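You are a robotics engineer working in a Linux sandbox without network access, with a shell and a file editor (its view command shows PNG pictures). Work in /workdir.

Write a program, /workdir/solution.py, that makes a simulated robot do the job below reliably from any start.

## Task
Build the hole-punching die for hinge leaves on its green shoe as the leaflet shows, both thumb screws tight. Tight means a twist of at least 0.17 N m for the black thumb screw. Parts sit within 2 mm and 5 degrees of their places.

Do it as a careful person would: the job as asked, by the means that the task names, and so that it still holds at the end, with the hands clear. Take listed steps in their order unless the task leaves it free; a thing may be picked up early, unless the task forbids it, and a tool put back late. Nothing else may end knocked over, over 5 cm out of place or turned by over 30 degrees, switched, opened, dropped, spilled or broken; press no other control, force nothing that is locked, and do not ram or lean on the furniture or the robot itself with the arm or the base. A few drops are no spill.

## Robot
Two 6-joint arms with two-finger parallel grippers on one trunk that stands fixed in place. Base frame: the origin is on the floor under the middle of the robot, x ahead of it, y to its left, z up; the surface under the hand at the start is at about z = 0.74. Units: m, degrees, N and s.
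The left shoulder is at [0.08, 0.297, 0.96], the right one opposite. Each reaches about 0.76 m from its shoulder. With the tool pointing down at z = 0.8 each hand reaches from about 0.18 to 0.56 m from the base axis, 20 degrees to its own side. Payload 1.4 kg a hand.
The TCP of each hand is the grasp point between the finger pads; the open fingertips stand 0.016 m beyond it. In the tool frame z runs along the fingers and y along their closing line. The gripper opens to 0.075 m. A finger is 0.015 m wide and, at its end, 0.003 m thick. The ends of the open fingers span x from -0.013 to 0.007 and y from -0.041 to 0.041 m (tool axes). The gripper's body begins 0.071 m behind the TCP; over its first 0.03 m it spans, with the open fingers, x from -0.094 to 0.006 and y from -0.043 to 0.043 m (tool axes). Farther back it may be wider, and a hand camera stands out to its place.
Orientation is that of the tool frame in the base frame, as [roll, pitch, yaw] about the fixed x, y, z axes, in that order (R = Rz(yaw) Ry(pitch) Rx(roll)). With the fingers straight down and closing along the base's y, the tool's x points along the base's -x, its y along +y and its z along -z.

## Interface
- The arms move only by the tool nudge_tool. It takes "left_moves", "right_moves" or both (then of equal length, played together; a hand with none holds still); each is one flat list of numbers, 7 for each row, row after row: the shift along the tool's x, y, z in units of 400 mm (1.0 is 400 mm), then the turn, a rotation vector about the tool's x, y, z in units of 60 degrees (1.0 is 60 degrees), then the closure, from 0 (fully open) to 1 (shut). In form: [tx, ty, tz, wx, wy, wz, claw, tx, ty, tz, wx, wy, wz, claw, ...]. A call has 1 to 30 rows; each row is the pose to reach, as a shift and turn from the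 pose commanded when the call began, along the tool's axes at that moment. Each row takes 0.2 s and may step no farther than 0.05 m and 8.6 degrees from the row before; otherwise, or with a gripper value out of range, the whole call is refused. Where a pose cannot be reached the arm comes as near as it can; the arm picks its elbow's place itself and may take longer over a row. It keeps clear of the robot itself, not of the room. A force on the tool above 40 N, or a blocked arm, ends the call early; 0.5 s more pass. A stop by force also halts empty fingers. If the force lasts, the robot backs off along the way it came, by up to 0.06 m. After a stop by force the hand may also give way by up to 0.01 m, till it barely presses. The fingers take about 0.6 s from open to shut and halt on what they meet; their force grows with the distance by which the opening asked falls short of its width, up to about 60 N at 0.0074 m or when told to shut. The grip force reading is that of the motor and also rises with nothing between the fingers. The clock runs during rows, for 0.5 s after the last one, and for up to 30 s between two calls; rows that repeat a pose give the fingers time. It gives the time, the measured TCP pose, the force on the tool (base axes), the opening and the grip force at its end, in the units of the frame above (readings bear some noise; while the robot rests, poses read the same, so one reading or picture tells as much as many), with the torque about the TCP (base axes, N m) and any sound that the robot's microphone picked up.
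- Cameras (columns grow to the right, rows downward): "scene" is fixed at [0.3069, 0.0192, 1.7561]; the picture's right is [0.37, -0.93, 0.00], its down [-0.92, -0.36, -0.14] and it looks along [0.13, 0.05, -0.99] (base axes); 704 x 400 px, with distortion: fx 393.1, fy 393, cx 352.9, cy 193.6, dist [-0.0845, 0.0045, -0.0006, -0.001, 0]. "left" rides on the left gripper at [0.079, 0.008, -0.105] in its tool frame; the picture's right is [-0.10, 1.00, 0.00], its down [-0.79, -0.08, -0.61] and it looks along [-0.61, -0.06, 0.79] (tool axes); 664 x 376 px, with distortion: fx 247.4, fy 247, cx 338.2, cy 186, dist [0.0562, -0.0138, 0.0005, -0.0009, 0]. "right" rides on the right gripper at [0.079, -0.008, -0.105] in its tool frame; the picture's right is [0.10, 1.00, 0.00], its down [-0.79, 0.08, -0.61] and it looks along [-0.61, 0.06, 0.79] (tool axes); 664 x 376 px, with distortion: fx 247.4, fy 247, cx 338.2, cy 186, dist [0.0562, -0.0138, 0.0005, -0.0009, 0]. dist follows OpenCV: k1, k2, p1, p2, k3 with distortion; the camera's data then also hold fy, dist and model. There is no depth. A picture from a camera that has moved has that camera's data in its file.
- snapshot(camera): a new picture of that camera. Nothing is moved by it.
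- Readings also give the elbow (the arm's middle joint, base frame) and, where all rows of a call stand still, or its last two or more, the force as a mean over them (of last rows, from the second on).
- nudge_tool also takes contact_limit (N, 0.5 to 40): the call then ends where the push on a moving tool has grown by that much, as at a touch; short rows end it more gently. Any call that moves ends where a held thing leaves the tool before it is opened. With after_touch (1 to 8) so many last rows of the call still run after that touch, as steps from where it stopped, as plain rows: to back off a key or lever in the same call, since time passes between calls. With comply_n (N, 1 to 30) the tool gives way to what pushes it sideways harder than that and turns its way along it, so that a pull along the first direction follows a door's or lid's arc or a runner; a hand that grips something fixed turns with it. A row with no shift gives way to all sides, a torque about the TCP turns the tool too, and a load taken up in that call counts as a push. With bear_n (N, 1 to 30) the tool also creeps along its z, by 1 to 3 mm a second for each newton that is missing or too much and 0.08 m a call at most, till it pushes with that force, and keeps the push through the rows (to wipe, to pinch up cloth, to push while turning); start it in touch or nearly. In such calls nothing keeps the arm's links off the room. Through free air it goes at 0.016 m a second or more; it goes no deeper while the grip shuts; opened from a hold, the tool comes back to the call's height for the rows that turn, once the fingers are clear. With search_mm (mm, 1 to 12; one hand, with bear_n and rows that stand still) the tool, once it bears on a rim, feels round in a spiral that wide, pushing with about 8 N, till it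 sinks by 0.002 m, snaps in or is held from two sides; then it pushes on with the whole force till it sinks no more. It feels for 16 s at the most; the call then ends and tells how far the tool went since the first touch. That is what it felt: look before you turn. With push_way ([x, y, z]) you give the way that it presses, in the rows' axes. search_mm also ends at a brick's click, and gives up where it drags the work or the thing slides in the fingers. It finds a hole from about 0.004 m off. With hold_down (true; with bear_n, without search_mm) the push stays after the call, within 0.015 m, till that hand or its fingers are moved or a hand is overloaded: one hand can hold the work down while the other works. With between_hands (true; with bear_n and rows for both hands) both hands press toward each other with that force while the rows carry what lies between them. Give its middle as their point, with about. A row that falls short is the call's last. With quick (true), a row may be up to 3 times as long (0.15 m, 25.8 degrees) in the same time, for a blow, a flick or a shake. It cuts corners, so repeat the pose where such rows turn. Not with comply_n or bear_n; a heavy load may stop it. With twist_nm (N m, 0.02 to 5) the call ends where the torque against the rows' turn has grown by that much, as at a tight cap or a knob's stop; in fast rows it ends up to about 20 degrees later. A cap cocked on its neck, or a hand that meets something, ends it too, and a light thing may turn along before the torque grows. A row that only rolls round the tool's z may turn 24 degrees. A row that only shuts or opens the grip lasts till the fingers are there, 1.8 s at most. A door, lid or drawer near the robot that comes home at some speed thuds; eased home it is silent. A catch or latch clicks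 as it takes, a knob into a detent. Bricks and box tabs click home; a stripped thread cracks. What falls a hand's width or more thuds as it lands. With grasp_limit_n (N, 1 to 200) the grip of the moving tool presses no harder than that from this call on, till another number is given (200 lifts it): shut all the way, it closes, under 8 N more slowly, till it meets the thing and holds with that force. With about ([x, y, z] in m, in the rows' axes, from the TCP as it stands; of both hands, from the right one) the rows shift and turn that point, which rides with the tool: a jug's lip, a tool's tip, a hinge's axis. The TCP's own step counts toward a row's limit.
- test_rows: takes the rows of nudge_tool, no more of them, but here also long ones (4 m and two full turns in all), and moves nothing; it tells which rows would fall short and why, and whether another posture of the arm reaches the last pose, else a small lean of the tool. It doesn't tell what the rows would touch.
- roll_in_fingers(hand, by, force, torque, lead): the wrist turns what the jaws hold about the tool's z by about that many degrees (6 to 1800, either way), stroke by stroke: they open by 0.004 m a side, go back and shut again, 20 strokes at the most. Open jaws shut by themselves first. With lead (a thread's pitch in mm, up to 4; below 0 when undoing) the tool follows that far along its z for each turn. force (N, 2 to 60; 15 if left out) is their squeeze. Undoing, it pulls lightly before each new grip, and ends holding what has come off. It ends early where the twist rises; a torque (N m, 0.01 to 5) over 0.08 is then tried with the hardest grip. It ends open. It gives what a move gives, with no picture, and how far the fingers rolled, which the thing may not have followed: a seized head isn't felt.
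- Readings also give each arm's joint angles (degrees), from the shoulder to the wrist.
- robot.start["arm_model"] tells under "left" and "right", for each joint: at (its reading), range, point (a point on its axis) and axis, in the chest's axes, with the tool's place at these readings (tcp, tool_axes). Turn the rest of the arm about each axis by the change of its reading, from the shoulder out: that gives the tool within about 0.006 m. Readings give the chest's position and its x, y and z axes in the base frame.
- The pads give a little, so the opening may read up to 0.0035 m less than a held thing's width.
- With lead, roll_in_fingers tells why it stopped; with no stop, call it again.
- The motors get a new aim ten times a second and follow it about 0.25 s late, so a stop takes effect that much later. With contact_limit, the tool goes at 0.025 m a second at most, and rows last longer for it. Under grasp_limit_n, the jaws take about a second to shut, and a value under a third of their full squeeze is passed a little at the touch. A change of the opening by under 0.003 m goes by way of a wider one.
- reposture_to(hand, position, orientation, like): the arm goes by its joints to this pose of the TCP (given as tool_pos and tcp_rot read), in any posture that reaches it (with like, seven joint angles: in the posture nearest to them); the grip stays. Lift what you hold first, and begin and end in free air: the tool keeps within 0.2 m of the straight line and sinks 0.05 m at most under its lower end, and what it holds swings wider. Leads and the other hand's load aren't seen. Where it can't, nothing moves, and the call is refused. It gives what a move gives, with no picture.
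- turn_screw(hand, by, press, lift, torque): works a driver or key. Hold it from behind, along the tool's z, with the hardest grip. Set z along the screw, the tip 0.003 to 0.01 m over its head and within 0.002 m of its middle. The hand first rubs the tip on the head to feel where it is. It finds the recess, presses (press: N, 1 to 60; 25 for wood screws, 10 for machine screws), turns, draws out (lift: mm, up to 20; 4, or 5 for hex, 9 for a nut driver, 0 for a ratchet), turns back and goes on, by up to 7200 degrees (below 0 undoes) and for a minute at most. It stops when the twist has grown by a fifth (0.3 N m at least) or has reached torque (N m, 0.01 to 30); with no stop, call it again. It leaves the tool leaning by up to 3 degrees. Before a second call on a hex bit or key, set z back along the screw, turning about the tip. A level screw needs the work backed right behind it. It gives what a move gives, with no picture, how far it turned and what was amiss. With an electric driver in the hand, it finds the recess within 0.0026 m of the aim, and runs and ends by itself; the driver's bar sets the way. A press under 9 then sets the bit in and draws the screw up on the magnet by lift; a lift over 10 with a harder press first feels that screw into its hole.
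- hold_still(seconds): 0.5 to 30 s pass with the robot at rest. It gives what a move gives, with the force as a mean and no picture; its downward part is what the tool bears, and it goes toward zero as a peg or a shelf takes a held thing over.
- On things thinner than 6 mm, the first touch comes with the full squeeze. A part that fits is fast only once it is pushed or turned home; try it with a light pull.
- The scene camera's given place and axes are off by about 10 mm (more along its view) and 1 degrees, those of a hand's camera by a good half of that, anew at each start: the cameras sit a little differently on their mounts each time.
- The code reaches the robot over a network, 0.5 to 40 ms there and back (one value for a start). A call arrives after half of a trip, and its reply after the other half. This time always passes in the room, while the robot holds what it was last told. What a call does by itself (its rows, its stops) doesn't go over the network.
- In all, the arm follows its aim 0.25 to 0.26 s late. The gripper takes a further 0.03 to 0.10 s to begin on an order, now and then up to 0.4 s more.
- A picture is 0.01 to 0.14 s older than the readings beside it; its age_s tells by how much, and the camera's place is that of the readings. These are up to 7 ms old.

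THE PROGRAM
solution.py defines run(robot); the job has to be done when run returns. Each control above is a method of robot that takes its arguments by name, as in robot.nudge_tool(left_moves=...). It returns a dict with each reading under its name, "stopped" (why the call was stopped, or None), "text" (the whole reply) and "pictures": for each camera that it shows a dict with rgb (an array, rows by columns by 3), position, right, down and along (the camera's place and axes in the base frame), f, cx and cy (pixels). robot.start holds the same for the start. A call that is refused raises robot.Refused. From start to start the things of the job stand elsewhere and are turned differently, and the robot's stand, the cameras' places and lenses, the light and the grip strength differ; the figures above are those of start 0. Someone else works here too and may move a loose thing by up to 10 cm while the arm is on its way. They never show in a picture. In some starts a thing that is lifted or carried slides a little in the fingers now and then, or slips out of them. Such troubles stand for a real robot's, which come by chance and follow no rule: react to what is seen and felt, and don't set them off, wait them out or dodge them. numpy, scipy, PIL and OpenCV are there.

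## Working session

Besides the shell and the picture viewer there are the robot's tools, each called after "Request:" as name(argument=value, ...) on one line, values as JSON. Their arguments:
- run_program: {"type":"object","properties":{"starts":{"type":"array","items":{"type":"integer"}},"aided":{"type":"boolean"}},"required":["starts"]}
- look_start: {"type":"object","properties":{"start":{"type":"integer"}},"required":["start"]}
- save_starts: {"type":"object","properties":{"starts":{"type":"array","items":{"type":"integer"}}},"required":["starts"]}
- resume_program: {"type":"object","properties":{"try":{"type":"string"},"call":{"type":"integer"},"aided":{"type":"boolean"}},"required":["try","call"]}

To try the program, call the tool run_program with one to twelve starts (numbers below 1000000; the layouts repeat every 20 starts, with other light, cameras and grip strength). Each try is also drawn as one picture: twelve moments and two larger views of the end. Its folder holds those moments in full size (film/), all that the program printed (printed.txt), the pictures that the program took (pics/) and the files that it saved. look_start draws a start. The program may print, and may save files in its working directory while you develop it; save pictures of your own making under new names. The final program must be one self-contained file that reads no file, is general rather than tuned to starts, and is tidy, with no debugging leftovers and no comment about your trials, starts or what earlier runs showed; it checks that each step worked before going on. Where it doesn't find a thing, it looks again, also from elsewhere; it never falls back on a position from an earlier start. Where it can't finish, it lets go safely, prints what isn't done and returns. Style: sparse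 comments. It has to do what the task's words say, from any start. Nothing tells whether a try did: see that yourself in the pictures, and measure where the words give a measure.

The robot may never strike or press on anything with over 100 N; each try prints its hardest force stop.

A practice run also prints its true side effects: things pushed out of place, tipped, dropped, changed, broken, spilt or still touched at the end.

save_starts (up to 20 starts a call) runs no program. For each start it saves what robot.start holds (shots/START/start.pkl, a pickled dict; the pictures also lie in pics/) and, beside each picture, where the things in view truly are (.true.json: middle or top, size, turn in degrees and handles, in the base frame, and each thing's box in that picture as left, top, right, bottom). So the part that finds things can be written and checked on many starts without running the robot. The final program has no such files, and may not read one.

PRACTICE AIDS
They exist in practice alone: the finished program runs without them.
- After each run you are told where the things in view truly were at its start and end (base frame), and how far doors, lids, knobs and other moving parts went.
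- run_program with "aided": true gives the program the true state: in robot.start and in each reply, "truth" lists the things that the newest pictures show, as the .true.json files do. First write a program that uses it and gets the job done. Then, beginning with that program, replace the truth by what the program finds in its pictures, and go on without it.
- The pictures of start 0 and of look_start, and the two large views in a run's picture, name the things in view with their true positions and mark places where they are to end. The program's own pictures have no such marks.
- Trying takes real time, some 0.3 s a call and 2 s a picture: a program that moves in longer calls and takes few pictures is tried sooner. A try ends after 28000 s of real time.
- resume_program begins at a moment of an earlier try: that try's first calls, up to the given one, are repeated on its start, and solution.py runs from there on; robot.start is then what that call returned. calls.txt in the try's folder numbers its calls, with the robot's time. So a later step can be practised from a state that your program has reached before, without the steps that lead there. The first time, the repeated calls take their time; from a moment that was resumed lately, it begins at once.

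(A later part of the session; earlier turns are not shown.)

```bash
cd /workdir; wc -l src/*.py; cat src/f_job.py | head -520
```

```text
   385 src/a_geo.py
   422 src/b_see.py
   321 src/c_arm.py
   265 src/d_find.py
   256 src/e_plan.py
   883 src/f_job.py
  2532 total


# ---------------------------------------------------------------- the job

# Kind, its places along the shoe (mm), the height of its foot there (mm), and the kind that guides it in.
STEPS = [('dowel', (46, -46), -17, 'shoe'), ('die plate', (0,), 0, 'dowel'), ('bush', (0, 26, -26), 0, 'die plate'),
         ('pillar', (72, -72), -17, 'shoe'), ('spring', (72, -72), 0, 'pillar'), ('punch plate', (0,), 46, 'pillar'),
         ('punch', (0, 26, -26), 23.3, 'punch plate'), ('top plate', (0,), 56, 'pillar'), ('screw', (46, -46), 56, 'top plate')]
# Poses of the left hand (point, heading, tilt); the right hand's are their mirror images.
PARK = ((.27, .40, .98), 10, 0)
SURVEY = [((.27, .37, .95), 5, -12), ((.46, .38, .93), 0, 0), ((.41, .20, .95), 40, 0), ((.45, .12, .93), -20, 0),
          ((.36, .22, .95), -60, 0), ((.30, .10, .95), -20, -12)]
PATCHES = corners((.66, .27, .47), (.42, .21, 0, -.21, -.42), (TABLE,))
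LIKED_SPOTS = [(.36, 0), (.4, .18), (.4, -.18), (.3, .32), (.3, -.32)]
SEEN = .3
HOP = 10
LIFT = .03
SCREW_HOME = 51 * MM
STROKE = 6
TIGHT = .28


def mirrored(arm, pose, shift=0):
    point, heading, tilt = pose
    return (np.array(point) + shift) * [1, arm.side, 1], tool_axes(heading * arm.side, tilt)


def hover_of(body):
    return .02 if body.shape.round else .028


class Place:
    """Where a part can rest: on a point of a base, to which it sinks from the top of its guides."""

    def __init__(self, base, point, turn=EYE, guides=()):
        self.base, self.point, self.turn, self.guides = base, np.array(point), turn, guides

    def home(self):
        return self.base.point(*self.point), self.base.R @ self.turn

    def tops(self):
        p = self.home()[0]
        return np.array([g.point(z=g.shape.height) if g.shape.round else g.point(*self.point[:2], g.shape.height)
                         for g in self.guides] or [p])

    def entry(self):
        tops = self.tops()
        if len(tops) == 2:
            return np.r_[tops[:, :2].mean(0), tops[:, 2].max()], yawed(wrap(bearing(tops[0] - tops[1]) - 90, 180))
        return tops[0], self.home()[1]

    def station(self, body):
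        p, R = self.home()
        return Station(body, p, R, self.entry()[0][2] - p[2] + hover_of(body), False, bool(self.guides))

    def admit(self, body):
        """Counts a part as seated if it is seen to be home."""
        miss = body.p - self.home()[0]
        if norm(miss[:2]) < 3 * MM + .02 * self.point[2] and miss[2] < 2 * MM:
            body.tie(self.base, self.point, [1.2, 1.2, .3 + max(-miss[2] / MM - 2, 0)], 1)
            body.seat = self
        return body.seat is self

    def offset(self, body):
        """Shift and yaw of a part from the entry."""
        (p, R, _), (top, turn) = body.pose(), self.entry()
        return np.r_[(p - top)[:2], wrap(bearing(R[:, 0]) - bearing(turn[:, 0]), 180) * DEG * (not body.shape.round)]


def table_stands(body, turns):
    """Clear spots of the table, well within reach, for a part that is turned in each of these ways."""
    shape, shoe = body.shape, body.world.all('shoe')[0]
    relief = Relief(body.world.lying(but=body))
    spots = corners(np.arange(.26, .6, .02), np.arange(-.36, .37, .02), (TABLE,))
    spine = np.outer(np.linspace(-.5, .5, 9), EYE[1]) * (0 if shape.round else shape.length)
    margin = .025 + (shape.reach if shape.round else shape.width / 2)
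    places = []
    for R in turns:
        free = spots[relief.height(spots[:, None] + spine @ R.T, margin).max(1) < TABLE + MM]
        for k in sorted({norm(free[:, :2] - liked, axis=1).argmin() for liked in LIKED_SPOTS if len(free)}):
            places.append(Place(shoe, (free[k] + shape.resting(R) - shoe.p) @ shoe.R, R))
    return places


def stands_for(body):
    """Places where a part can be put down for a while: on the tray, in the rack or on the table."""
    world, shape = body.world, body.shape
    relief = Relief(world.lying(but=body))
    rack, tray = (world.all(kind)[0] for kind in ('rack', 'tray'))
    if shape.round:
        places = [Place(rack, hole, guides=[rack]) for hole in holes_for(shape)]
        turns = [EYE] if shape.even and shape.radius > shape.height / 5 else []
        if lean(body.pose()[1][:, 2]) > 30 or body.holder:
            turns += list(shape.laid(Relief([]), np.zeros((8, 3)), np.arange(0, 360, 45))[1])
    else:
        places, turns = [Place(tray, (x * MM, 0, 0)) for x in range(-80, 81, 20)], yawed([0, 45, 90, 135])
    free = [s for s in places if relief.height(placed(shape.lines[:, :3], *s.home()), .012).max() < s.base.p[2] + 3 * MM]
    return free + table_stands(body, turns)


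class Hunt:
    """Guesses at how far a hole lies from where it is seen (shift and yaw). Each miss rules some of them out."""

    def __init__(self, random, span):
        self.span = span
        self.guesses = random.normal(size=(450, 3)) * [.7 * MM, .7 * MM, .35 * DEG * (span > 0)]
        self.guesses[::3] *= 2.4
        self.weights = np.ones(450)
        self.aim = np.zeros(3)

    def distance(self, a, b):
        d = abs(a - b)
        return np.hypot(d[..., 0] + self.span * d[..., 2], d[..., 1])

    def chance(self, offset):
        return np.exp(-(self.distance(offset[..., None, :], self.guesses) / MM) ** 3)

    def missed(self, offset):
        self.weights *= 1 - .8 * self.chance(offset)
        self.aim = self.guesses[(self.chance(self.guesses) @ self.weights).argmax()]


def carrying(body, p, R, like):
    """The tool pose near the orientation like that brings the held body to a pose."""
    if body.shape.round:
        turn = rot(swing(like @ body.R[:, 2], R[:, 2])) @ like
    else:
        turn = R @ yawed(180 * ((like @ body.R)[:, 1] @ R[:, 1] < 0)) @ body.R.T
    return p - turn @ body.p, turn


class Job:
    def __init__(self, robot):
        self.robot, self.world = robot, World()
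        self.arms = [Arm(robot, self.world, name) for name in ('left', 'right')]
        self.grasps = {kind: (Grasps.of_round if SHAPES[kind].round else Grasps.of_plate)(SHAPES[kind]) for kind, *_ in STEPS}
        self.shoe = None
        self.traces, self.leads, self.patches = [], [], list(PATCHES)
        self.centred = False
        self.setbacks, self.detours, self.patience = 0, 0, 40

    def other(self, arm):
        return self.arms[arm is self.arms[0]]

    # Going about

    def relief(self, floor=.04):
        return Relief(self.world.lying(), floor=TABLE + floor)

    def regain(self, arm):
        """Lifts an arm whose commanded pose is not known, and gives it a known one."""
        if arm.adrift:
            if self.gap(arm, [arm.state.q]) < ARM_GAP:
                self.back_off(min(self.arms, key=lambda one: (bool(one.held), -one.tool()[0][2]))
                              if self.setbacks % 3 else arm)
            p, R, _ = arm.tool()
            top = raised(arm, self.relief(), p, R)
            if top[2] > p[2] + .005:
                arm.follow(arm.line((top, R, .015)), 0)
            arm.reposture(arm.rest(arm.state.q))

    def back_off(self, arm):
        """Takes a hand a little way from the other arm, as far as the things leave it room."""
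        p, R, _ = arm.tool()
        shifts = .04 * corners((-1, 0, 1), (-1, 0, 1), (0, 1))
        free = np.all([depth_in(self.relief(), placed(outer_points(arm), p + t * shifts, R), 6 * MM) < 0 for t in (.3, .6, 1)], 0)
        shifts = shifts[free & (joint_room(arm.angles(p + shifts, np.tile(R, (len(shifts), 1, 1)))) > 2)]
        if len(shifts):
            best = max(shifts, key=lambda shift: self.gap(arm, [arm.angles(p + shift, R)]))
            arm.follow(arm.line((p + best, R, .015)), 0)

    def route(self, arm, p, R):
        relief, (p0, R0, _) = self.relief(), arm.tool()
        start, goal = (raised(arm, relief, p0, R0), R0), (raised(arm, relief, p, R), R)
        return arm.line((*start, .02)) + crossing(arm, relief, start, goal) + arm.line((p, R, .02), state=arm.joints_for(*goal))

    def gap(self, arm, path):
        other = self.other(arm)
        return gap_between(spheres_along(arm, path), spheres_along(other, [other.state.q])).min()

    def travel(self, arm, p, R, onward=()):
        """Takes a hand over the things to a pose, with the other arm out of its way there and onward."""
        self.regain(arm)
        path = self.route(arm, p, R)
        if self.gap(arm, path + list(onward)) < ARM_GAP:
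            self.park(self.other(arm))
        arm.follow(path, 2)

    def park(self, arm):
        self.regain(arm)
        arm.follow(self.route(arm, *mirrored(arm, PARK)), 0)

    def rise(self, arm):
        p, R, _ = arm.tool()
        arm.follow(arm.line((raised(arm, self.relief(), p, R), R, .012)), 2)

    def lower(self, arm, p, R):
        """Brings a hand straight down to a pose, anew while it ends too far off."""
        trim = np.zeros(6)
        for slack in np.array([0, 0, .3, .6, 1, 1.5]) * MM:
            trim = trim + .5 * arm.follow(arm.approach(p, R), 2, trim).clip(-.6, .6)
            miss = arm.tool()[0] - p
            dev('print', '   lower', miss / MM)  # DEV
            if norm(miss[:2]) < 2 * MM + slack and -2 * MM - slack < miss[2] < 1.2 * MM + slack:
                return
        self.rise(arm)
        raise Trouble('the hand does not get down to the part')

    # Seeing

    def look(self, arms, focus=None):
        """Takes in a picture from each of these hands. Returns the best share seen of the focus, which is fitted last."""
        views = [arm.look() for arm in arms]
        for view in views:
            self.world.fit([view], [b for b in self.world.bodies if b is not focus])
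        if focus:
            self.world.fit(views, [focus])
        dev('views', views, focus)  # DEV
        return max(view.share(focus) for view in views)

    def sweep(self, shift):
        """Pictures of the whole table from both hands."""
        views = []
        for arm in self.arms:
            own = []
            for pose in SURVEY:
                arm.follow(between([arm.state.q, arm.joints_for(*mirrored(arm, pose, shift)).q], 6.5), 2)
                own.append(arm.look())
            arm.follow(between([arm.state.q, arm.joints_for(*mirrored(arm, PARK)).q], 6.5), 0)
            arm.calibrate_mount(own)
            views += own
        return sorted(views, key=lambda view: -colour_match('shoe', view.image.values()[:int(view.gripper_row):4, ::4]).sum())

    def survey(self):
        for arm in self.arms:
            arm.reposture(arm.joints_for(*mirrored(arm, PARK)).q)
        for shift in ((0, 0, 0), (-.03, .04, .03), (-.01, -.03, .05)):
            views = self.sweep(np.array(shift))
            if self.find_fixture('shoe', views, np.arange(-30, 31, 6)):
                yaw = bearing(self.world.all('shoe')[0].R[:, 0])
                if all([self.find_fixture(kind, views, yaws) for kind, yaws in
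                        (('rack', [yaw]), ('tray', [yaw]), ('leaflet', np.arange(-28, 29, 4)))]):
                    break
        else:
            raise Trouble('the shoe, the rack, the tray and the leaflet are not all to be seen')
        self.shoe = self.world.all('shoe')[0]
        self.find_parts(Search(self.world, views), SURE)
        if {'dowel', 'pillar'} & set(self.missing()):
            self.traces.append(self.world.all('rack')[0].p)
        self.seek()

    def find_fixture(self, kind, views, yaws):
        """The shoe, which sets the frame, is first sought in single views, as the arms' errors are not yet known."""
        first = kind == 'shoe'
        for chosen in [[view] for view in views[:3]] if first else [views]:
            found = [] if self.world.all(kind) else Search(self.world, chosen).fixture(kind, yaws)
            dev('print', kind, [f[0] for f in found[:2]])  # DEV
            if found and found[0][0] > .15:
                p, R = found[0][2:]
                clearness = lambda view: Search(self.world, [view]).edges(kind, p[None], R[None], 4)[0]
                ordered = chosen + [v for v in views if v not in chosen] if first else sorted(views, key=clearness)[::-1]
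                self.world.add(kind, p, R, *(([25, 25, .01], [.01, .01, 3]) if first else ([3.5, 3.5, .3], [.3, .3, .5])))
                self.refit(ordered)
        return bool(self.world.all(kind))

    def refit(self, views):
        for view in views:
            view.arm.wander(np.full(6, 10.))
            self.world.fit([view], self.world.bodies)
        for arm in self.arms:
            arm.wander(np.full(6, 10.))

    def missing(self):
        return [kind for kind, places, *_ in STEPS for _ in places[len(self.world.all(kind)):]]

    def find_parts(self, search, sure):
        """Adds the missing parts that a search finds. Faint finds are noted for a closer look."""
        known = len(self.world.bodies)
        search.parts(self.missing(), sure)
        self.leads += search.leads
        if len(self.world.bodies) > known:
            self.refit(search.views)
        for body in self.world.bodies[known:][::-1]:
            dev('print', ' found', body, body.certainty(search.views))  # DEV
            if self.world.has_room(body.shape, body.middle(), body):
                self.settle(body)
            else:
                self.world.bodies.remove(body)
        dev('views', search.views, None)  # DEV

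    def seek(self, kind=None, least=FAIR):
        """Looks from nearby for the missing parts, or for one of a kind: where any was lost or glimpsed, then all over."""
        for _ in range(2 * len(PATCHES)):
            wanted = [k for k in self.missing() if kind in (k, None)]
            leads = [(value, k, at) for value, k, at in self.leads if value > least and k in wanted and self.world.has_room(SHAPES[k], at)]
            if not wanted or not (self.traces or leads or self.patches):
                break
            if self.traces:
                self.examine(self.traces.pop(0), 4, .145, SURE)
            elif leads:
                _, glimpsed, middle = max(leads, key=lambda lead: lead[0])
                self.leads = [lead for lead in self.leads if norm(lead[2] - middle) > .03]
                self.examine(middle, 3, .07, least + .05)
                self.world.doubts.append((glimpsed, middle))
            else:
                self.examine(self.patches.pop(0), 2, .145, SURE)
        self.traces.clear()

    def examine(self, middle, count, half, sure):
        dev('print', 'SEEK', self.missing(), middle, count)  # DEV
        views = self.peer(middle, count)
        self.world.all('rack')[0].loosen([1, 1, 0], 0)
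        self.refit(views)
        self.find_parts(Search(self.world, views, middle, (half, half), count > 2), sure)

    def peer(self, target, count):
        """Pictures of a patch from several sides."""
        options = [(arm, *option) for arm in self.arms for option in zip(*vantages(arm, self.relief(.08), target, 55, .26)[:4])]
        ways = np.array([unit(eye - target) for *_, eye, _ in options])
        cost = np.array([cost + 2 * (1 - in_sight(self.world, eye, target[None] + .02 * UP, [])) if cost < 5 else cost + 2
                         for *_, eye, cost in options])
        views = []
        for _ in range(min(3 * count, len(options))):
            k = cost.argmin()
            arm, p, R = options[k][:3]
            cost += 4 * np.exp(8 * (ways @ ways[k] - 1))
            if len(views) < count and arm.allows([arm.joints_for(p, R).q]):
                self.travel(arm, p, R)
                views.append(arm.look())
        return views

    def settle(self, body):
        """Takes in that a round part stands in the rack, or stands or lies on what is under it."""
        shape = body.shape
        if not shape.round:
            return
        for rack in self.world.all('rack'):
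            for hole in holes_for(shape):
                if lean(body.R[:, 2]) < 20 and norm((rack.point(*hole) - body.p) * [1, 1, .3]) < 6 * MM:
                    body.loosen([.5, .5, 8], .5)
                    return body.tie(rack, hole, [.8, .8, .2], 4)
        middle, angle = body.middle(), lean(body.R[:, 2])
        under = Relief([b for b in self.world.lying() if not b.shape.round], middle, (.06, .06), MM)
        if abs(angle - 90) < 45:
            p, R = (x[0] for x in shape.laid(under, middle[None], bearing(body.R[None, :, 2])))
            height, rest = (p + R @ shape.centre)[2], lean(R[:, 2])
            near = abs(angle - rest) < 16 and -12 * MM < middle[2] - height < 5 * MM
        else:
            height, rest = under.height(middle) + shape.height / 2, 180 * (angle > 90)
            near = abs(angle - rest) < 9 and abs(middle[2] - height) < 4 * MM
        if near:
            body.loosen([.5, .5, 2], 2)
            body.rest_at(height, rest)

    def watch(self, worker, targets, path):
        """Brings the other hand to where its camera sees the work from the side. Tells whether there is such a place."""
        arm, target = self.other(worker), targets.mean(0)
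        self.regain(arm)
        p, R, eyes, cost, centres = vantages(arm, self.relief(), target, 30, .15)
        own, now = worker.camera()[0] - target, arm.camera()
        across = lambda eye: 3 * (unit(eye - target) @ unit(own)) ** 2
        hands = worker.solids(State(path[-1], worker.state.lag, worker.state.opening, np.zeros(3)))
        sight = lambda eye: in_sight(self.world, eye, targets, hands)
        C = (target - now[0]) @ now[1]
        if (norm(C) < .27 and abs(C[0]) < .8 * C[2] and -.6 < C[1] / C[2] < 0 and across(now[0]) < 1.3
                and self.gap(worker, path) > ARM_GAP and sight(now[0]) > .75 and not self.setbacks):
            return True
        cost = self.shaken(cost + across(eyes) + NO_WAY * (gap_between(centres, spheres_along(worker, path)) < ARM_GAP + .01))
        best = [k for k in np.argsort(cost)[:40 * len(targets) // 6] if cost[k] < NO_WAY]
        for k in sorted(best, key=lambda k: cost[k] + 6 * (1 - sight(eyes[k])))[:6]:
            try:
                route = self.route(arm, p[k], R[k])
            except Trouble:
                continue
            if self.gap(arm, route) > ARM_GAP and arm.allows(route[-1:]):
                arm.follow(route, 2)
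                return True
        return False

    # Taking

    def take(self, body, arm, grasp):
        """Picks up a part with the tool at the given pose in the part's frame."""
        pose = lambda: (body.point(*grasp[0]), body.R @ grasp[1])
        p, R = pose()
        opening = Station(body, body.p, body.R, 0, True).opening(p, R)
        arm.set_opening(opening)
        self.travel(arm, raised(arm, self.relief(), p, R), R, [arm.joints_for(p, R).q])
        body.loosen([1.5, 1.5, .1], [.1, .1, 1])
        if self.look([arm], body) < SEEN and not self.world.doubted(body.kind, body.middle()):
            raise self.lose(body)
        self.lower(arm, *pose())
        self.look([arm], body)
        arm.grip(0, GRIP if body.shape.round else 60)
        dev('print', '   grip', arm.state.opening / MM)  # DEV
        if not arm.spans(body):
            arm.grip(max(opening, arm.state.opening + 6 * MM))
            self.rise(arm)
            raise self.lose(body)
        body.pass_to(arm)
        arm.held, body.misses = body, 0
        body.centre_in_hand()
        self.rise(arm)
        self.sight_load(arm, [arm], 1, 3)

    def lose(self, body):
        self.traces.append(body.middle() * [1, 1, 0] + (TABLE + .01) * UP)
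        self.patches = sorted(PATCHES, key=lambda patch: norm(patch - self.traces[-1]))
        self.world.doubt(body)
        return Trouble(f'the {body.kind} is not where it should be')

    def check_load(self, arm):
        body = arm.held
        if not arm.spans(body):
            body.pass_to(None)
            arm.held = None
            raise self.lose(body)

    # Putting

    def sight_load(self, arm, eyes, shift, turn):
        """Finds how the part lies in the fingers, allowing for more and more of a slide."""
        self.check_load(arm)
        for scale in (1, 3):
            arm.held.loosen([shift * scale, .1, shift * scale], [.2, turn * scale, .2])
            if self.look(eyes, arm.held) > SEEN + .1:
                return

    def put(self, arm, place):
        """Sets the held part into a place and lets go. Returns the hands that see it."""
        body = arm.held
        for _ in range(2):
            like = self.attitude(arm, place)
            top, turn = place.entry()
            hover = carrying(body, top + hover_of(body) * UP, turn, like)
            down, up = carrying(body, *place.home(), like), (raised(arm, self.relief(), *hover), hover[1])
            onward = [arm.joints_for(*pose).q for pose in (up, down, hover)]
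            self.travel(arm, *hover, onward)
            ring = circle(0, 0, 0, .008, 6)[:, :3] + 2 * MM * UP
            eyes = [arm] + [self.other(arm)] * self.watch(arm, (place.tops()[:, None] + ring).reshape(-1, 3), onward)
            self.sight_load(arm, eyes, len(eyes), 2 * len(eyes))
            if norm(carrying(body, *place.home(), like)[0] - down[0]) < 5 * MM:
                break
        if place.guides:
            self.insert(arm, place, like, eyes)
        else:
            arm.bear(arm.approach(*carrying(body, top - 2.5 * MM * UP, turn, like)))
            arm.ease()
        self.check_load(arm)
        self.let_go(arm)
        return eyes

    def insert(self, arm, place, like, eyes):
        """Lowers the held part onto its guides again and again till it goes in, and pushes it home."""
        body, tops = arm.held, place.tops()
        hunt, strays = Hunt(self.world.random, norm(tops[0] - tops[-1]) / 2), 0
        for _ in range(16):
            (top, turn), aim = place.entry(), hunt.aim + arm.trim * [1, 1, not body.shape.round]
            pose = lambda p, up: carrying(body, p + aim * [1, 1, 0] + up * UP, rot(aim * UP) @ turn, like)
            depth = lambda: top[2] - body.point()[2]
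            arm.bear(arm.approach(*pose(top, -2.5 * MM)))
            landed, blocked, pushed = place.offset(body), depth() < -3 * MM, False
            dev('print', '   landed', landed / [MM, MM, DEG], depth() / MM, 'aim', hunt.aim / [MM, MM, DEG], 'trim', arm.trim / [MM, MM, DEG])  # DEV
            if not blocked:
                arm.learn_trim(hunt.aim - landed)
            if blocked or hunt.distance(landed, hunt.aim) > 4 * MM:
                strays += 1
                if strays > 3:
                    break
            elif hunt.distance(landed, hunt.aim) > 1.8 * MM and depth() < 3.5 * MM:
                continue
            else:
                arm.press(4 if body.shape.round else 2.5)
                dev('print', '   pressed', place.offset(body) / [MM, MM, DEG], depth() / MM, arm.felt)  # DEV
                pushed = depth() > 3.5 * MM
                if pushed:
                    arm.bear(arm.line((*pose(place.home()[0], -3 * MM), 5 * MM)), 1.5)
                    arm.press(7)
                    dev('print', '   pushed', (body.point() - place.home()[0]) / MM, arm.felt)  # DEV
                elif body.shape.round and abs(depth()) < 2.5 * MM:
                    body.touch(place.guides[0], top[2] - .4 * MM)
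            arm.ease()
            self.stir()
            self.sight_load(arm, eyes, .5, 1.5)
            dev('print', '   seen', place.offset(body) / [MM, MM, DEG], depth() / MM)  # DEV
            way = (top - place.home()[0])[2]
            if pushed and depth() > min(.75 * way, way - 5 * MM):
                return
            hunt.missed(place.offset(body))
        self.rise(arm)
        raise Trouble(f'the {body.kind} does not go in')

    def stir(self, scale=1):
        """Allows for the play of the parts that are in, which grows with their height."""
        for body in self.world.bodies:
            if body.seat:
                play = scale * (.15 + 10 * max(body.seat.point[2], 0))
                turn = scale * np.array([.4, .4, 0] if body.shape.round else [.1, .1, .3])
                body.loosen([play, play, .1], turn)
                body.tie(self.shoe, body.seat.point, [4 * play, 4 * play, 9], 2 * scale)

    def let_go(self, arm):
        body = arm.held
        opening = Station(body, *body.pose()[:2], 0, False).opening(*arm.tool()[:2])
        body.pass_to(None)
        arm.held = None
        arm.grip(opening)
        self.rise(arm)

    def seat(self, arm, place):
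        body = arm.held
        eyes = self.put(arm, place)
        if not body.shape.round and body.R[:, 1] @ self.shoe.R[:, 1] < 0:
            body.R = body.R @ yawed(180)
        self.stir()
        body.loosen(4, 4)
        body.tie(place.base, place.point, [1.2, 1.2, 2], 1.5)
        share = self.look(eyes, body)
        dev('print', '   left at', (body.p - place.home()[0]) / MM, lean(body.R[:, 2]))  # DEV
        if share < SEEN or not place.admit(body):
```

```bash
cd /workdir; sed -n 520,900p src/f_job.py
```

```text
        if share < SEEN or not place.admit(body):
            self.review(body)
            if not place.admit(body):
                raise Trouble(f'the {body.kind} is not home')

    def has_dropped_in(self, kind, place):
        """Looks whether a part that was lost near its place sits in it after all."""
        home = place.home()
        if kind not in self.missing() or not any(norm((trace - home[0])[:2]) < .04 for trace in self.traces):
            return False
        views = self.peer(home[0] + SHAPES[kind].height * UP, 3)
        self.stir()
        self.refit(views)
        body = self.world.add(kind, *place.home(), [1.5, 1.5, 2.5], 1.5)
        self.refit(views)
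        dev('print', 'DROPPED IN?', body, body.certainty(views))  # DEV
        dev('views', views, None)  # DEV
        if body.certainty(views) < SURE or not place.admit(body):
            self.world.bodies.remove(body)
        return body.seat is not None

    def put_down(self, arm, place):
        body = arm.held
        eyes = self.put(arm, place)
        self.detours += 1
        body.loosen(2, 3)
        if self.look(eyes, body) < SEEN + .1 or abs(body.R[2, 2]) < .7:
            self.review(body)
        self.settle(body)

    # Tightening

    def swing_about(self, screw):
        """The hand, its grasp of a screw, and the spins through which it can turn it clockwise."""
        grasps, home = self.grasps['screw'], self.shoe.point(*screw.seat.point[:2], SCREW_HOME)
        cost = self.shaken(Station(screw, home, EYE, .02, True).costs(grasps)) + grasps.cost[:, None]
        options = []
        for span in (12, 9, 6, 3):
            worst = np.max([np.roll(cost, -k, 2) for k in range(span + 1)], 0)
            options += [(worst.flat[k] + 60 / span, span, *np.unravel_index(k, worst.shape)) for k in np.argsort(worst, None)[:5]]
        for cost, span, a, i, j in sorted(options):
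            arm, spins = self.arms[a], np.linspace(j + span, j, 2 * span + 1) * 10
            grasp = [(turn @ grasps.p[i], turn @ grasps.R[i]) for turn in yawed(spins)]
            self.regain(arm)
            if cost < NO_WAY and arm.allows([arm.joints_for(home + p, R).q for p, R in grasp[::span]]):
                dev('print', 'SWING', a, cost, span, lean(-grasps.R[i][:, 2]))  # DEV
                return arm, grasp
        raise Trouble('the hands find no way to turn the screw')

    def tighten(self, screw):
        """Turns a screw stroke by stroke till the fingers slip on it at a twist that is high enough."""
        arm, grasp = self.swing_about(screw)
        poses = lambda: [(np.r_[screw.seat.home()[0][:2], screw.p[2]] + p, R, .05) for p, R in grasp]
        opening, (p, R, _) = screw.shape.width + 14 * MM, poses()[0]
        arm.set_opening(opening)
        self.travel(arm, p + .02 * UP, R, arm.line(*poses())[::4])
        self.sight_screw(arm, screw)
        self.lower(arm, *poses()[0][:2])
        idle = []
        for end in range(STROKE + 1, len(grasp) + 1, STROKE):
            arm.bear(arm.line(*poses()[end - STROKE:end]))
            idle.append(arm.twist)
        twists = [0]
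        for _ in range(480 // len(grasp)):
            arm.follow(arm.line(*poses()[end - 1::-1]), 2)
            self.sight_screw(arm, screw)
            try:
                arm.grip(0, min(32 + 10 * sum(t > .4 * TIGHT for t in twists[:-1]), 60))
                end, twist = self.stroke(arm, screw, poses(), idle)
            finally:
                arm.grip(opening)
            twists.append(twist)
            if min(twists[-2:]) > TIGHT:
                break
        self.rise(arm)
        self.sight_screw(arm, screw)
        screw.tight = min(twists[-2:]) > TIGHT and screw.p[2] - self.shoe.p[2] < SCREW_HOME + 2 * MM
        if not screw.tight:
            raise Trouble('the screw does not come tight')

    def stroke(self, arm, screw, poses, idle):
        """Turns the gripped screw a little at a time, so that the fingers slip only briefly. Returns where it ends, and the twist."""
        if not arm.spans(screw):
            raise Trouble('the fingers missed the screw')
        for end, friction in zip(range(STROKE + 1, len(poses) + 1, STROKE), idle):
            arm.bear(arm.line(*poses[end - STROKE:end]), 3)
            twist = arm.twist - friction
            dev('print', '   stroke', (screw.p - self.shoe.p) @ self.shoe.R / MM, twist, arm.felt)  # DEV
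            if twist > TIGHT:
                break
        arm.ease()
        return end, twist

    def sight_screw(self, arm, screw):
        for scale in (1, 3):
            self.stir(scale)
            screw.loosen([0, 0, .6 * scale], 0)
            if self.look([arm], screw) > SEEN:
                return
        self.rise(arm)
        raise self.lose(screw)

    def stray(self, screw):
        """How far the top plate holds a screw from its place."""
        return (self.world.all('top plate')[0].point(*screw.seat.point[:2], .014) - screw.seat.home()[0]) * [1, 1, 0]

    def centre(self):
        """Tightening twists the plates in the play of the pillars. Checks them, and pushes them back by a screw's head."""
        plate = self.world.all('top plate')[0]
        views = self.peer(plate.middle(), 3)
        self.stir(2)
        self.refit(views)
        dev('views', views, None)  # DEV
        dev('print', 'CENTRE', [self.stray(s) / MM for s in self.world.all('screw')], plate.certainty(views))  # DEV
        if plate.certainty(views) < FAIR:
            raise Trouble('the top plate is not to be seen')
        screw = max(self.world.all('screw'), key=lambda screw: norm(self.stray(screw)))
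        self.centred = norm(self.stray(screw)) < (1.1 + .12 * min(self.detours + self.setbacks, 7)) * MM
        if not self.centred:
            self.detours += 1
            self.nudge(screw, unit(self.stray(screw)))

    def nudge(self, screw, way):
        """Sets the open hand off to one side of a screw and closes it step by step, so that one finger pushes."""
        grasps, offset = self.grasps['screw'], 10 * MM
        grasps = Grasps(grasps.p, grasps.R, grasps.cost, bearing(way) + np.array([90, 270]))
        station = Station(screw, screw.p - offset * way, EYE, .02, True)
        station.gaps = (offset + 5 * MM,) * 2
        cost = self.shaken(station.costs(grasps)) + grasps.cost[:, None]
        a, i, j = np.unravel_index(cost.argmin(), cost.shape)
        if cost.min() >= NO_WAY:
            raise Trouble('the hands find no way to push the plates')
        arm, opening = self.arms[a], screw.shape.width + 2 * station.gaps[0]
        pose = lambda: (screw.p - offset * way + grasps.spins[j] @ grasps.p[i], grasps.spins[j] @ grasps.R[i])
        arm.set_opening(opening)
        self.travel(arm, pose()[0] + .02 * UP, pose()[1], [arm.joints_for(*pose()).q])
        self.sight_screw(arm, screw)
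        self.lower(arm, *pose())
        touch = 2 * (screw.middle() - arm.tool()[0]) @ way + screw.shape.width
        for closed in np.arange(touch - 2 * MM, screw.shape.width, -2.4 * MM):
            arm.grip(closed, 15)
            arm.grip(opening)
            self.sight_screw(arm, screw)
            dev('print', '   nudged', (touch - closed) / 2 / MM, [self.stray(s) / MM for s in self.world.all('screw')])  # DEV
            if self.stray(screw) @ way < .6 * MM:
                break
        self.rise(arm)

    # Planning

    def shaken(self, cost):
        """After setbacks, chance has a say, so that another way is tried."""
        return cost + self.world.random.random(cost.shape) * min(self.setbacks + self.detours // 3, 3) * 1.5

    def attitude(self, arm, place):
        """The best orientation of the tool for leaving the held part at a place."""
        grasps = Grasps.in_hand(arm.held)
        cost = self.shaken(place.station(arm.held).costs(grasps)[self.arms.index(arm), 0])
        p, R = (x[0] for x in grasps.at(*place.home()))
        for k in np.argsort(cost)[:12]:
            if cost[k] < NO_WAY and arm.allows([arm.joints_for(p[k], R[k]).q]):
                return R[k]
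        raise Trouble(f'the hand finds no way to put the {arm.held.kind} down')

    def leaving(self, body, place, grasps, wanted=True):
        """Cost by arm and grasp of leaving a part at a place."""
        return place.station(body).costs(grasps, wanted).min(2) + grasps.cost

    def ways_on(self, body, seat, grasps, wanted=True):
        """Each stand with the cost by arm and grasp of leaving the part there, and the cost of what then remains to do."""
        anew = self.grasps[body.kind]
        onward = self.leaving(body, seat, anew) if seat else np.where(anew.cost < 8, 0, NO_WAY)[None]
        good = onward.min(0) < min(onward.min() + 12, NO_WAY)
        for stand in stands_for(body):
            there = self.leaving(body, stand, grasps, wanted)
            if there.min() < NO_WAY:
                yield stand, there, HOP + (Station(body, *stand.home(), LIFT, True).costs(anew, good).min(2) + onward).min()

    def choose_top(self, body, seat):
        """Takes that end of a lying part for its top by which it is easier to bring to the seat."""
        grasps, costs = self.grasps[body.kind], []
        onward = np.minimum(self.leaving(body, seat, grasps) if seat else NO_WAY, 2 * HOP + grasps.cost)
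        for _ in range(2):
            body.reverse()
            costs.append((Station(body, body.p, body.R, LIFT, True).costs(grasps).min(2) + onward).min())
        if self.shaken(np.array(costs)).argmin() == 0:
            body.reverse()

    def fetch(self, bodies, seat):
        """Takes up the part that is easiest to bring to the seat, by way of a stand if need be. Returns the hand or None."""
        grasps = self.grasps[bodies[0].kind]
        for body in bodies:
            if body.shape.round and body.shape.even and abs(body.R[2, 2]) < .7:
                self.choose_top(body, seat)
        taking = np.array([Station(body, body.p, body.R, LIFT, True).costs(grasps) for body in bodies])
        onward = np.array([self.leaving(body, seat, grasps) if seat else np.full(taking.shape[1:3], NO_WAY) for body in bodies])
        cost = taking + onward[..., None]
        for k, body in enumerate(bodies):
            if taking[k].min() + HOP + 6 < min(cost.min(), NO_WAY):
                for _, there, remaining in self.ways_on(body, seat, grasps, taking[k].min((0, 2)) < NO_WAY):
                    cost[k] = np.minimum(cost[k], taking[k] + there[..., None] + remaining)
        cost += self.shaken(np.zeros((len(bodies), 2, 1, cost.shape[3]))) + self.shaken(np.zeros((cost.shape[2], 1))) / 2
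        for _ in range(30):
            k, a, i, j = np.unravel_index(cost.argmin(), cost.shape)
            if cost.min() >= NO_WAY:
                break
            body, arm, grasp = bodies[k], self.arms[a], (grasps.spins[j] @ grasps.p[i], grasps.spins[j] @ grasps.R[i])
            self.regain(arm)
            if arm.allows([arm.joints_for(body.point(*grasp[0]), body.R @ grasp[1]).q]):
                dev('print', 'TAKE', body, 'arm', a, 'cost', cost.min(), taking[k, a, i, j], 'tilt', lean(-(body.R @ grasp[1])[:, 2]))  # DEV
                self.take(body, arm, grasp)
                return arm
            cost[k, a, abs(grasps.R - grasps.R[i]).max((1, 2)) < .01, j] = NO_WAY
        return None

    def deliver(self, arm, seat):
        """Brings the held part to the seat, or to a stand from which that is easier."""
        body, grasps, a = arm.held, Grasps.in_hand(arm.held), self.arms.index(arm)
        best = self.leaving(body, seat, grasps)[a, 0] + 8 * body.misses if seat else NO_WAY, seat
        if best[0] > HOP + 6:
            for stand, there, remaining in self.ways_on(body, seat, grasps):
                best = min(best, (self.shaken(there)[a, 0] + remaining, stand), key=lambda way: way[0])
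        dev('print', ' PUT cost', best[0], best[1] is seat or best[1].home()[0], body)  # DEV
        if best[0] < NO_WAY and body.misses < 5:
            (self.seat if best[1] is seat else self.put_down)(arm, best[1])
        elif body.misses:
            self.drop_off(arm)
        else:
            self.rise(arm)
            self.sight_load(arm, [arm], 3, 8)
            raise Trouble(f'there is no place for the {body.kind} as it is held')

    def drop_off(self, arm):
        """Lowers the held part onto a clear spot of the table, however it hangs in the fingers."""
        body, points = arm.held, outer_points(arm)
        relief = Relief(self.world.lying())
        spots = corners(np.arange(.26, .5, .02), arm.side * np.arange(0, .37, .02), (TABLE,)).repeat(7, 0)
        R = tool_axes(np.resize(np.arange(-90, 91, 30), len(spots)), 0)
        p = spots - placed(points, 0 * spots, R)[..., 2].min(1, keepdims=True) * UP
        k = (depth_in(relief, placed(points, p, R), .02) * 1000 + posture_cost(arm, p, R, .03)).argmin()
        p, R = p[k] + depth_in(relief, placed(points, p[k], R[k]), 0) * UP, R[k]
        self.travel(arm, p + .025 * UP, R)
        arm.bear(arm.approach(p - 3 * MM * UP, R))
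        arm.ease()
        self.let_go(arm)
        self.lose(body)

    def loose(self, kind=None):
        return [b for b in self.world.lying() if kind in (b.kind, None) and b.kind not in FIXTURES and not b.seat]

    def move_aside(self, bodies):
        """Takes the first of these parts that can be had to a stand. Tells whether one could."""
        for body in bodies:
            spot = body.middle()
            arm = self.fetch([body], None)
            if arm:
                self.traces.append(spot)
                self.deliver(arm, None)
                return True
        return False

    def free(self, bodies):
        """Looks anew at parts that cannot be taken, and the next time moves aside what hems them in."""
        gap = lambda other: min(solid.distance((b.middle() - other.p) @ other.R) for b in bodies for solid in other.shape.solids)
        if not (self.setbacks and self.move_aside(sorted([b for b in self.loose() if b not in bodies and gap(b) < .05], key=gap))):
            for body in bodies:
                self.review(body)
                self.settle(body)
            raise Trouble('it cannot be reached')

    def uncover(self, kind):
        """For a part that is not to be seen: lifts a plate that may cover it, else follows the faintest leads."""
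        room = lambda b: -depth_in(Relief(self.world.lying(but=b)), placed(b.shape.lines[b.shape.lines[:, 2] == 0, :3], b.p, b.R)[:, None], 0).min()
        if not self.move_aside([b for b in self.loose() if not b.shape.round and room(b) > 15 * MM]):
            self.seek(kind, LIKELY - .05)
            if not self.loose(kind):
                self.patches, self.setbacks = list(PATCHES + self.world.random.normal(size=3) * [.03, .05, 0]), self.setbacks + 2
                raise Trouble('it is not to be seen')

    def review(self, body):
        """Looks at a part anew from several sides."""
        views = self.peer(body.middle(), 3)
        body.loosen(2, 3)
        self.refit(views)
        dev('views', views, None)  # DEV
        dev('print', '   review', body, body.certainty(views))  # DEV
        if body.certainty(views) < FAIR:
            raise self.lose(body)

    def advance(self):
        """Does the next move of the job."""
        if not self.open_seats():
            slack = [screw for screw in self.world.all('screw') if not screw.tight]
            return self.tighten(slack[0]) if slack else self.centre()
        kind, y, height, guide = self.open_seats()[0]
        guides = [g for g in self.world.all(guide) if not (SHAPES[kind].round and g.shape.round) or g.seat.point[1] == y * MM]
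        seat = Place(self.shoe, np.array([0, y, height]) * MM, guides=guides)
        for arm in self.arms:
            if arm.held:
                self.check_load(arm)
                self.regain(arm)
                return self.deliver(arm, seat if arm.held.kind == kind else None)
        if self.has_dropped_in(kind, seat):
            return self.traces.clear()
        if self.traces or not self.loose(kind):
            self.seek(kind)
        bodies = self.loose(kind)
        on_shoe = [b for b in bodies if b.middle()[2] > SHOE_TOP and (abs(b.p - self.shoe.p)[:2] < [.04, .098]).all()]
        if not bodies:
            self.uncover(kind)
        elif not self.fetch(on_shoe or bodies, seat):
            self.free(on_shoe or bodies)

    def open_seats(self):
        """The kinds, heights, guides and places of the parts that are not yet in, in the leaflet's order."""
        filled = {(b.kind, round(b.seat.point[1] / MM)) for b in self.world.bodies if b.seat}
        return [(kind, y, height, guide) for kind, places, height, guide in STEPS for y in places if (kind, y) not in filled]

    def undone(self):
        slack = [f'tightening the screw at {b.seat.point[1] / MM:.0f} mm' for b in self.world.all('screw') if b.seat and not b.tight]
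        return [f'the {kind} at {y} mm' for kind, y, *_ in self.open_seats()] + slack + ['centring the plates'] * (not self.centred)

    def build(self):
        self.survey()
        dev('checkpoint', self, 'survey')  # DEV
        while self.undone():
            before, self.setbacks, self.detours = self.undone(), 0, 0
            for _ in range(24):
                try:
                    self.advance()
                except (Trouble, self.robot.Refused) as trouble:
                    dev('print', 'TROUBLE', trouble)  # DEV
                    self.setbacks += 1
                    self.patience -= 1
                    for arm in self.arms:
                        if arm.held:
                            arm.held.misses += 1
                    if self.setbacks > 9 or not self.patience:
                        raise Trouble(str(trouble))
                if self.undone() != before:
                    dev('checkpoint', self, before[0][4:].replace('tening the ', ''))  # DEV
                    break
            else:
                raise Trouble('moving it about does not help')

    def retire(self):
        """Puts down what is still held, and takes the hands away."""
        for arm in self.arms:
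            for step in (lambda: arm.held and self.deliver(arm, None), lambda: arm.held and self.drop_off(arm), lambda: self.park(arm)):
                try:
                    step()
                except (Trouble, self.robot.Refused) as trouble:
                    print(f'The {arm.name} hand: {trouble}.')


def run(robot):
    job = Job(robot)
    try:
        job.build()
        print('The die is built and both screws are tight.')
    except (Trouble, robot.Refused) as trouble:
        print(f'Stopped: {trouble}. Not done: {", ".join(job.undone())}.')
    finally:
        job.retire()
```

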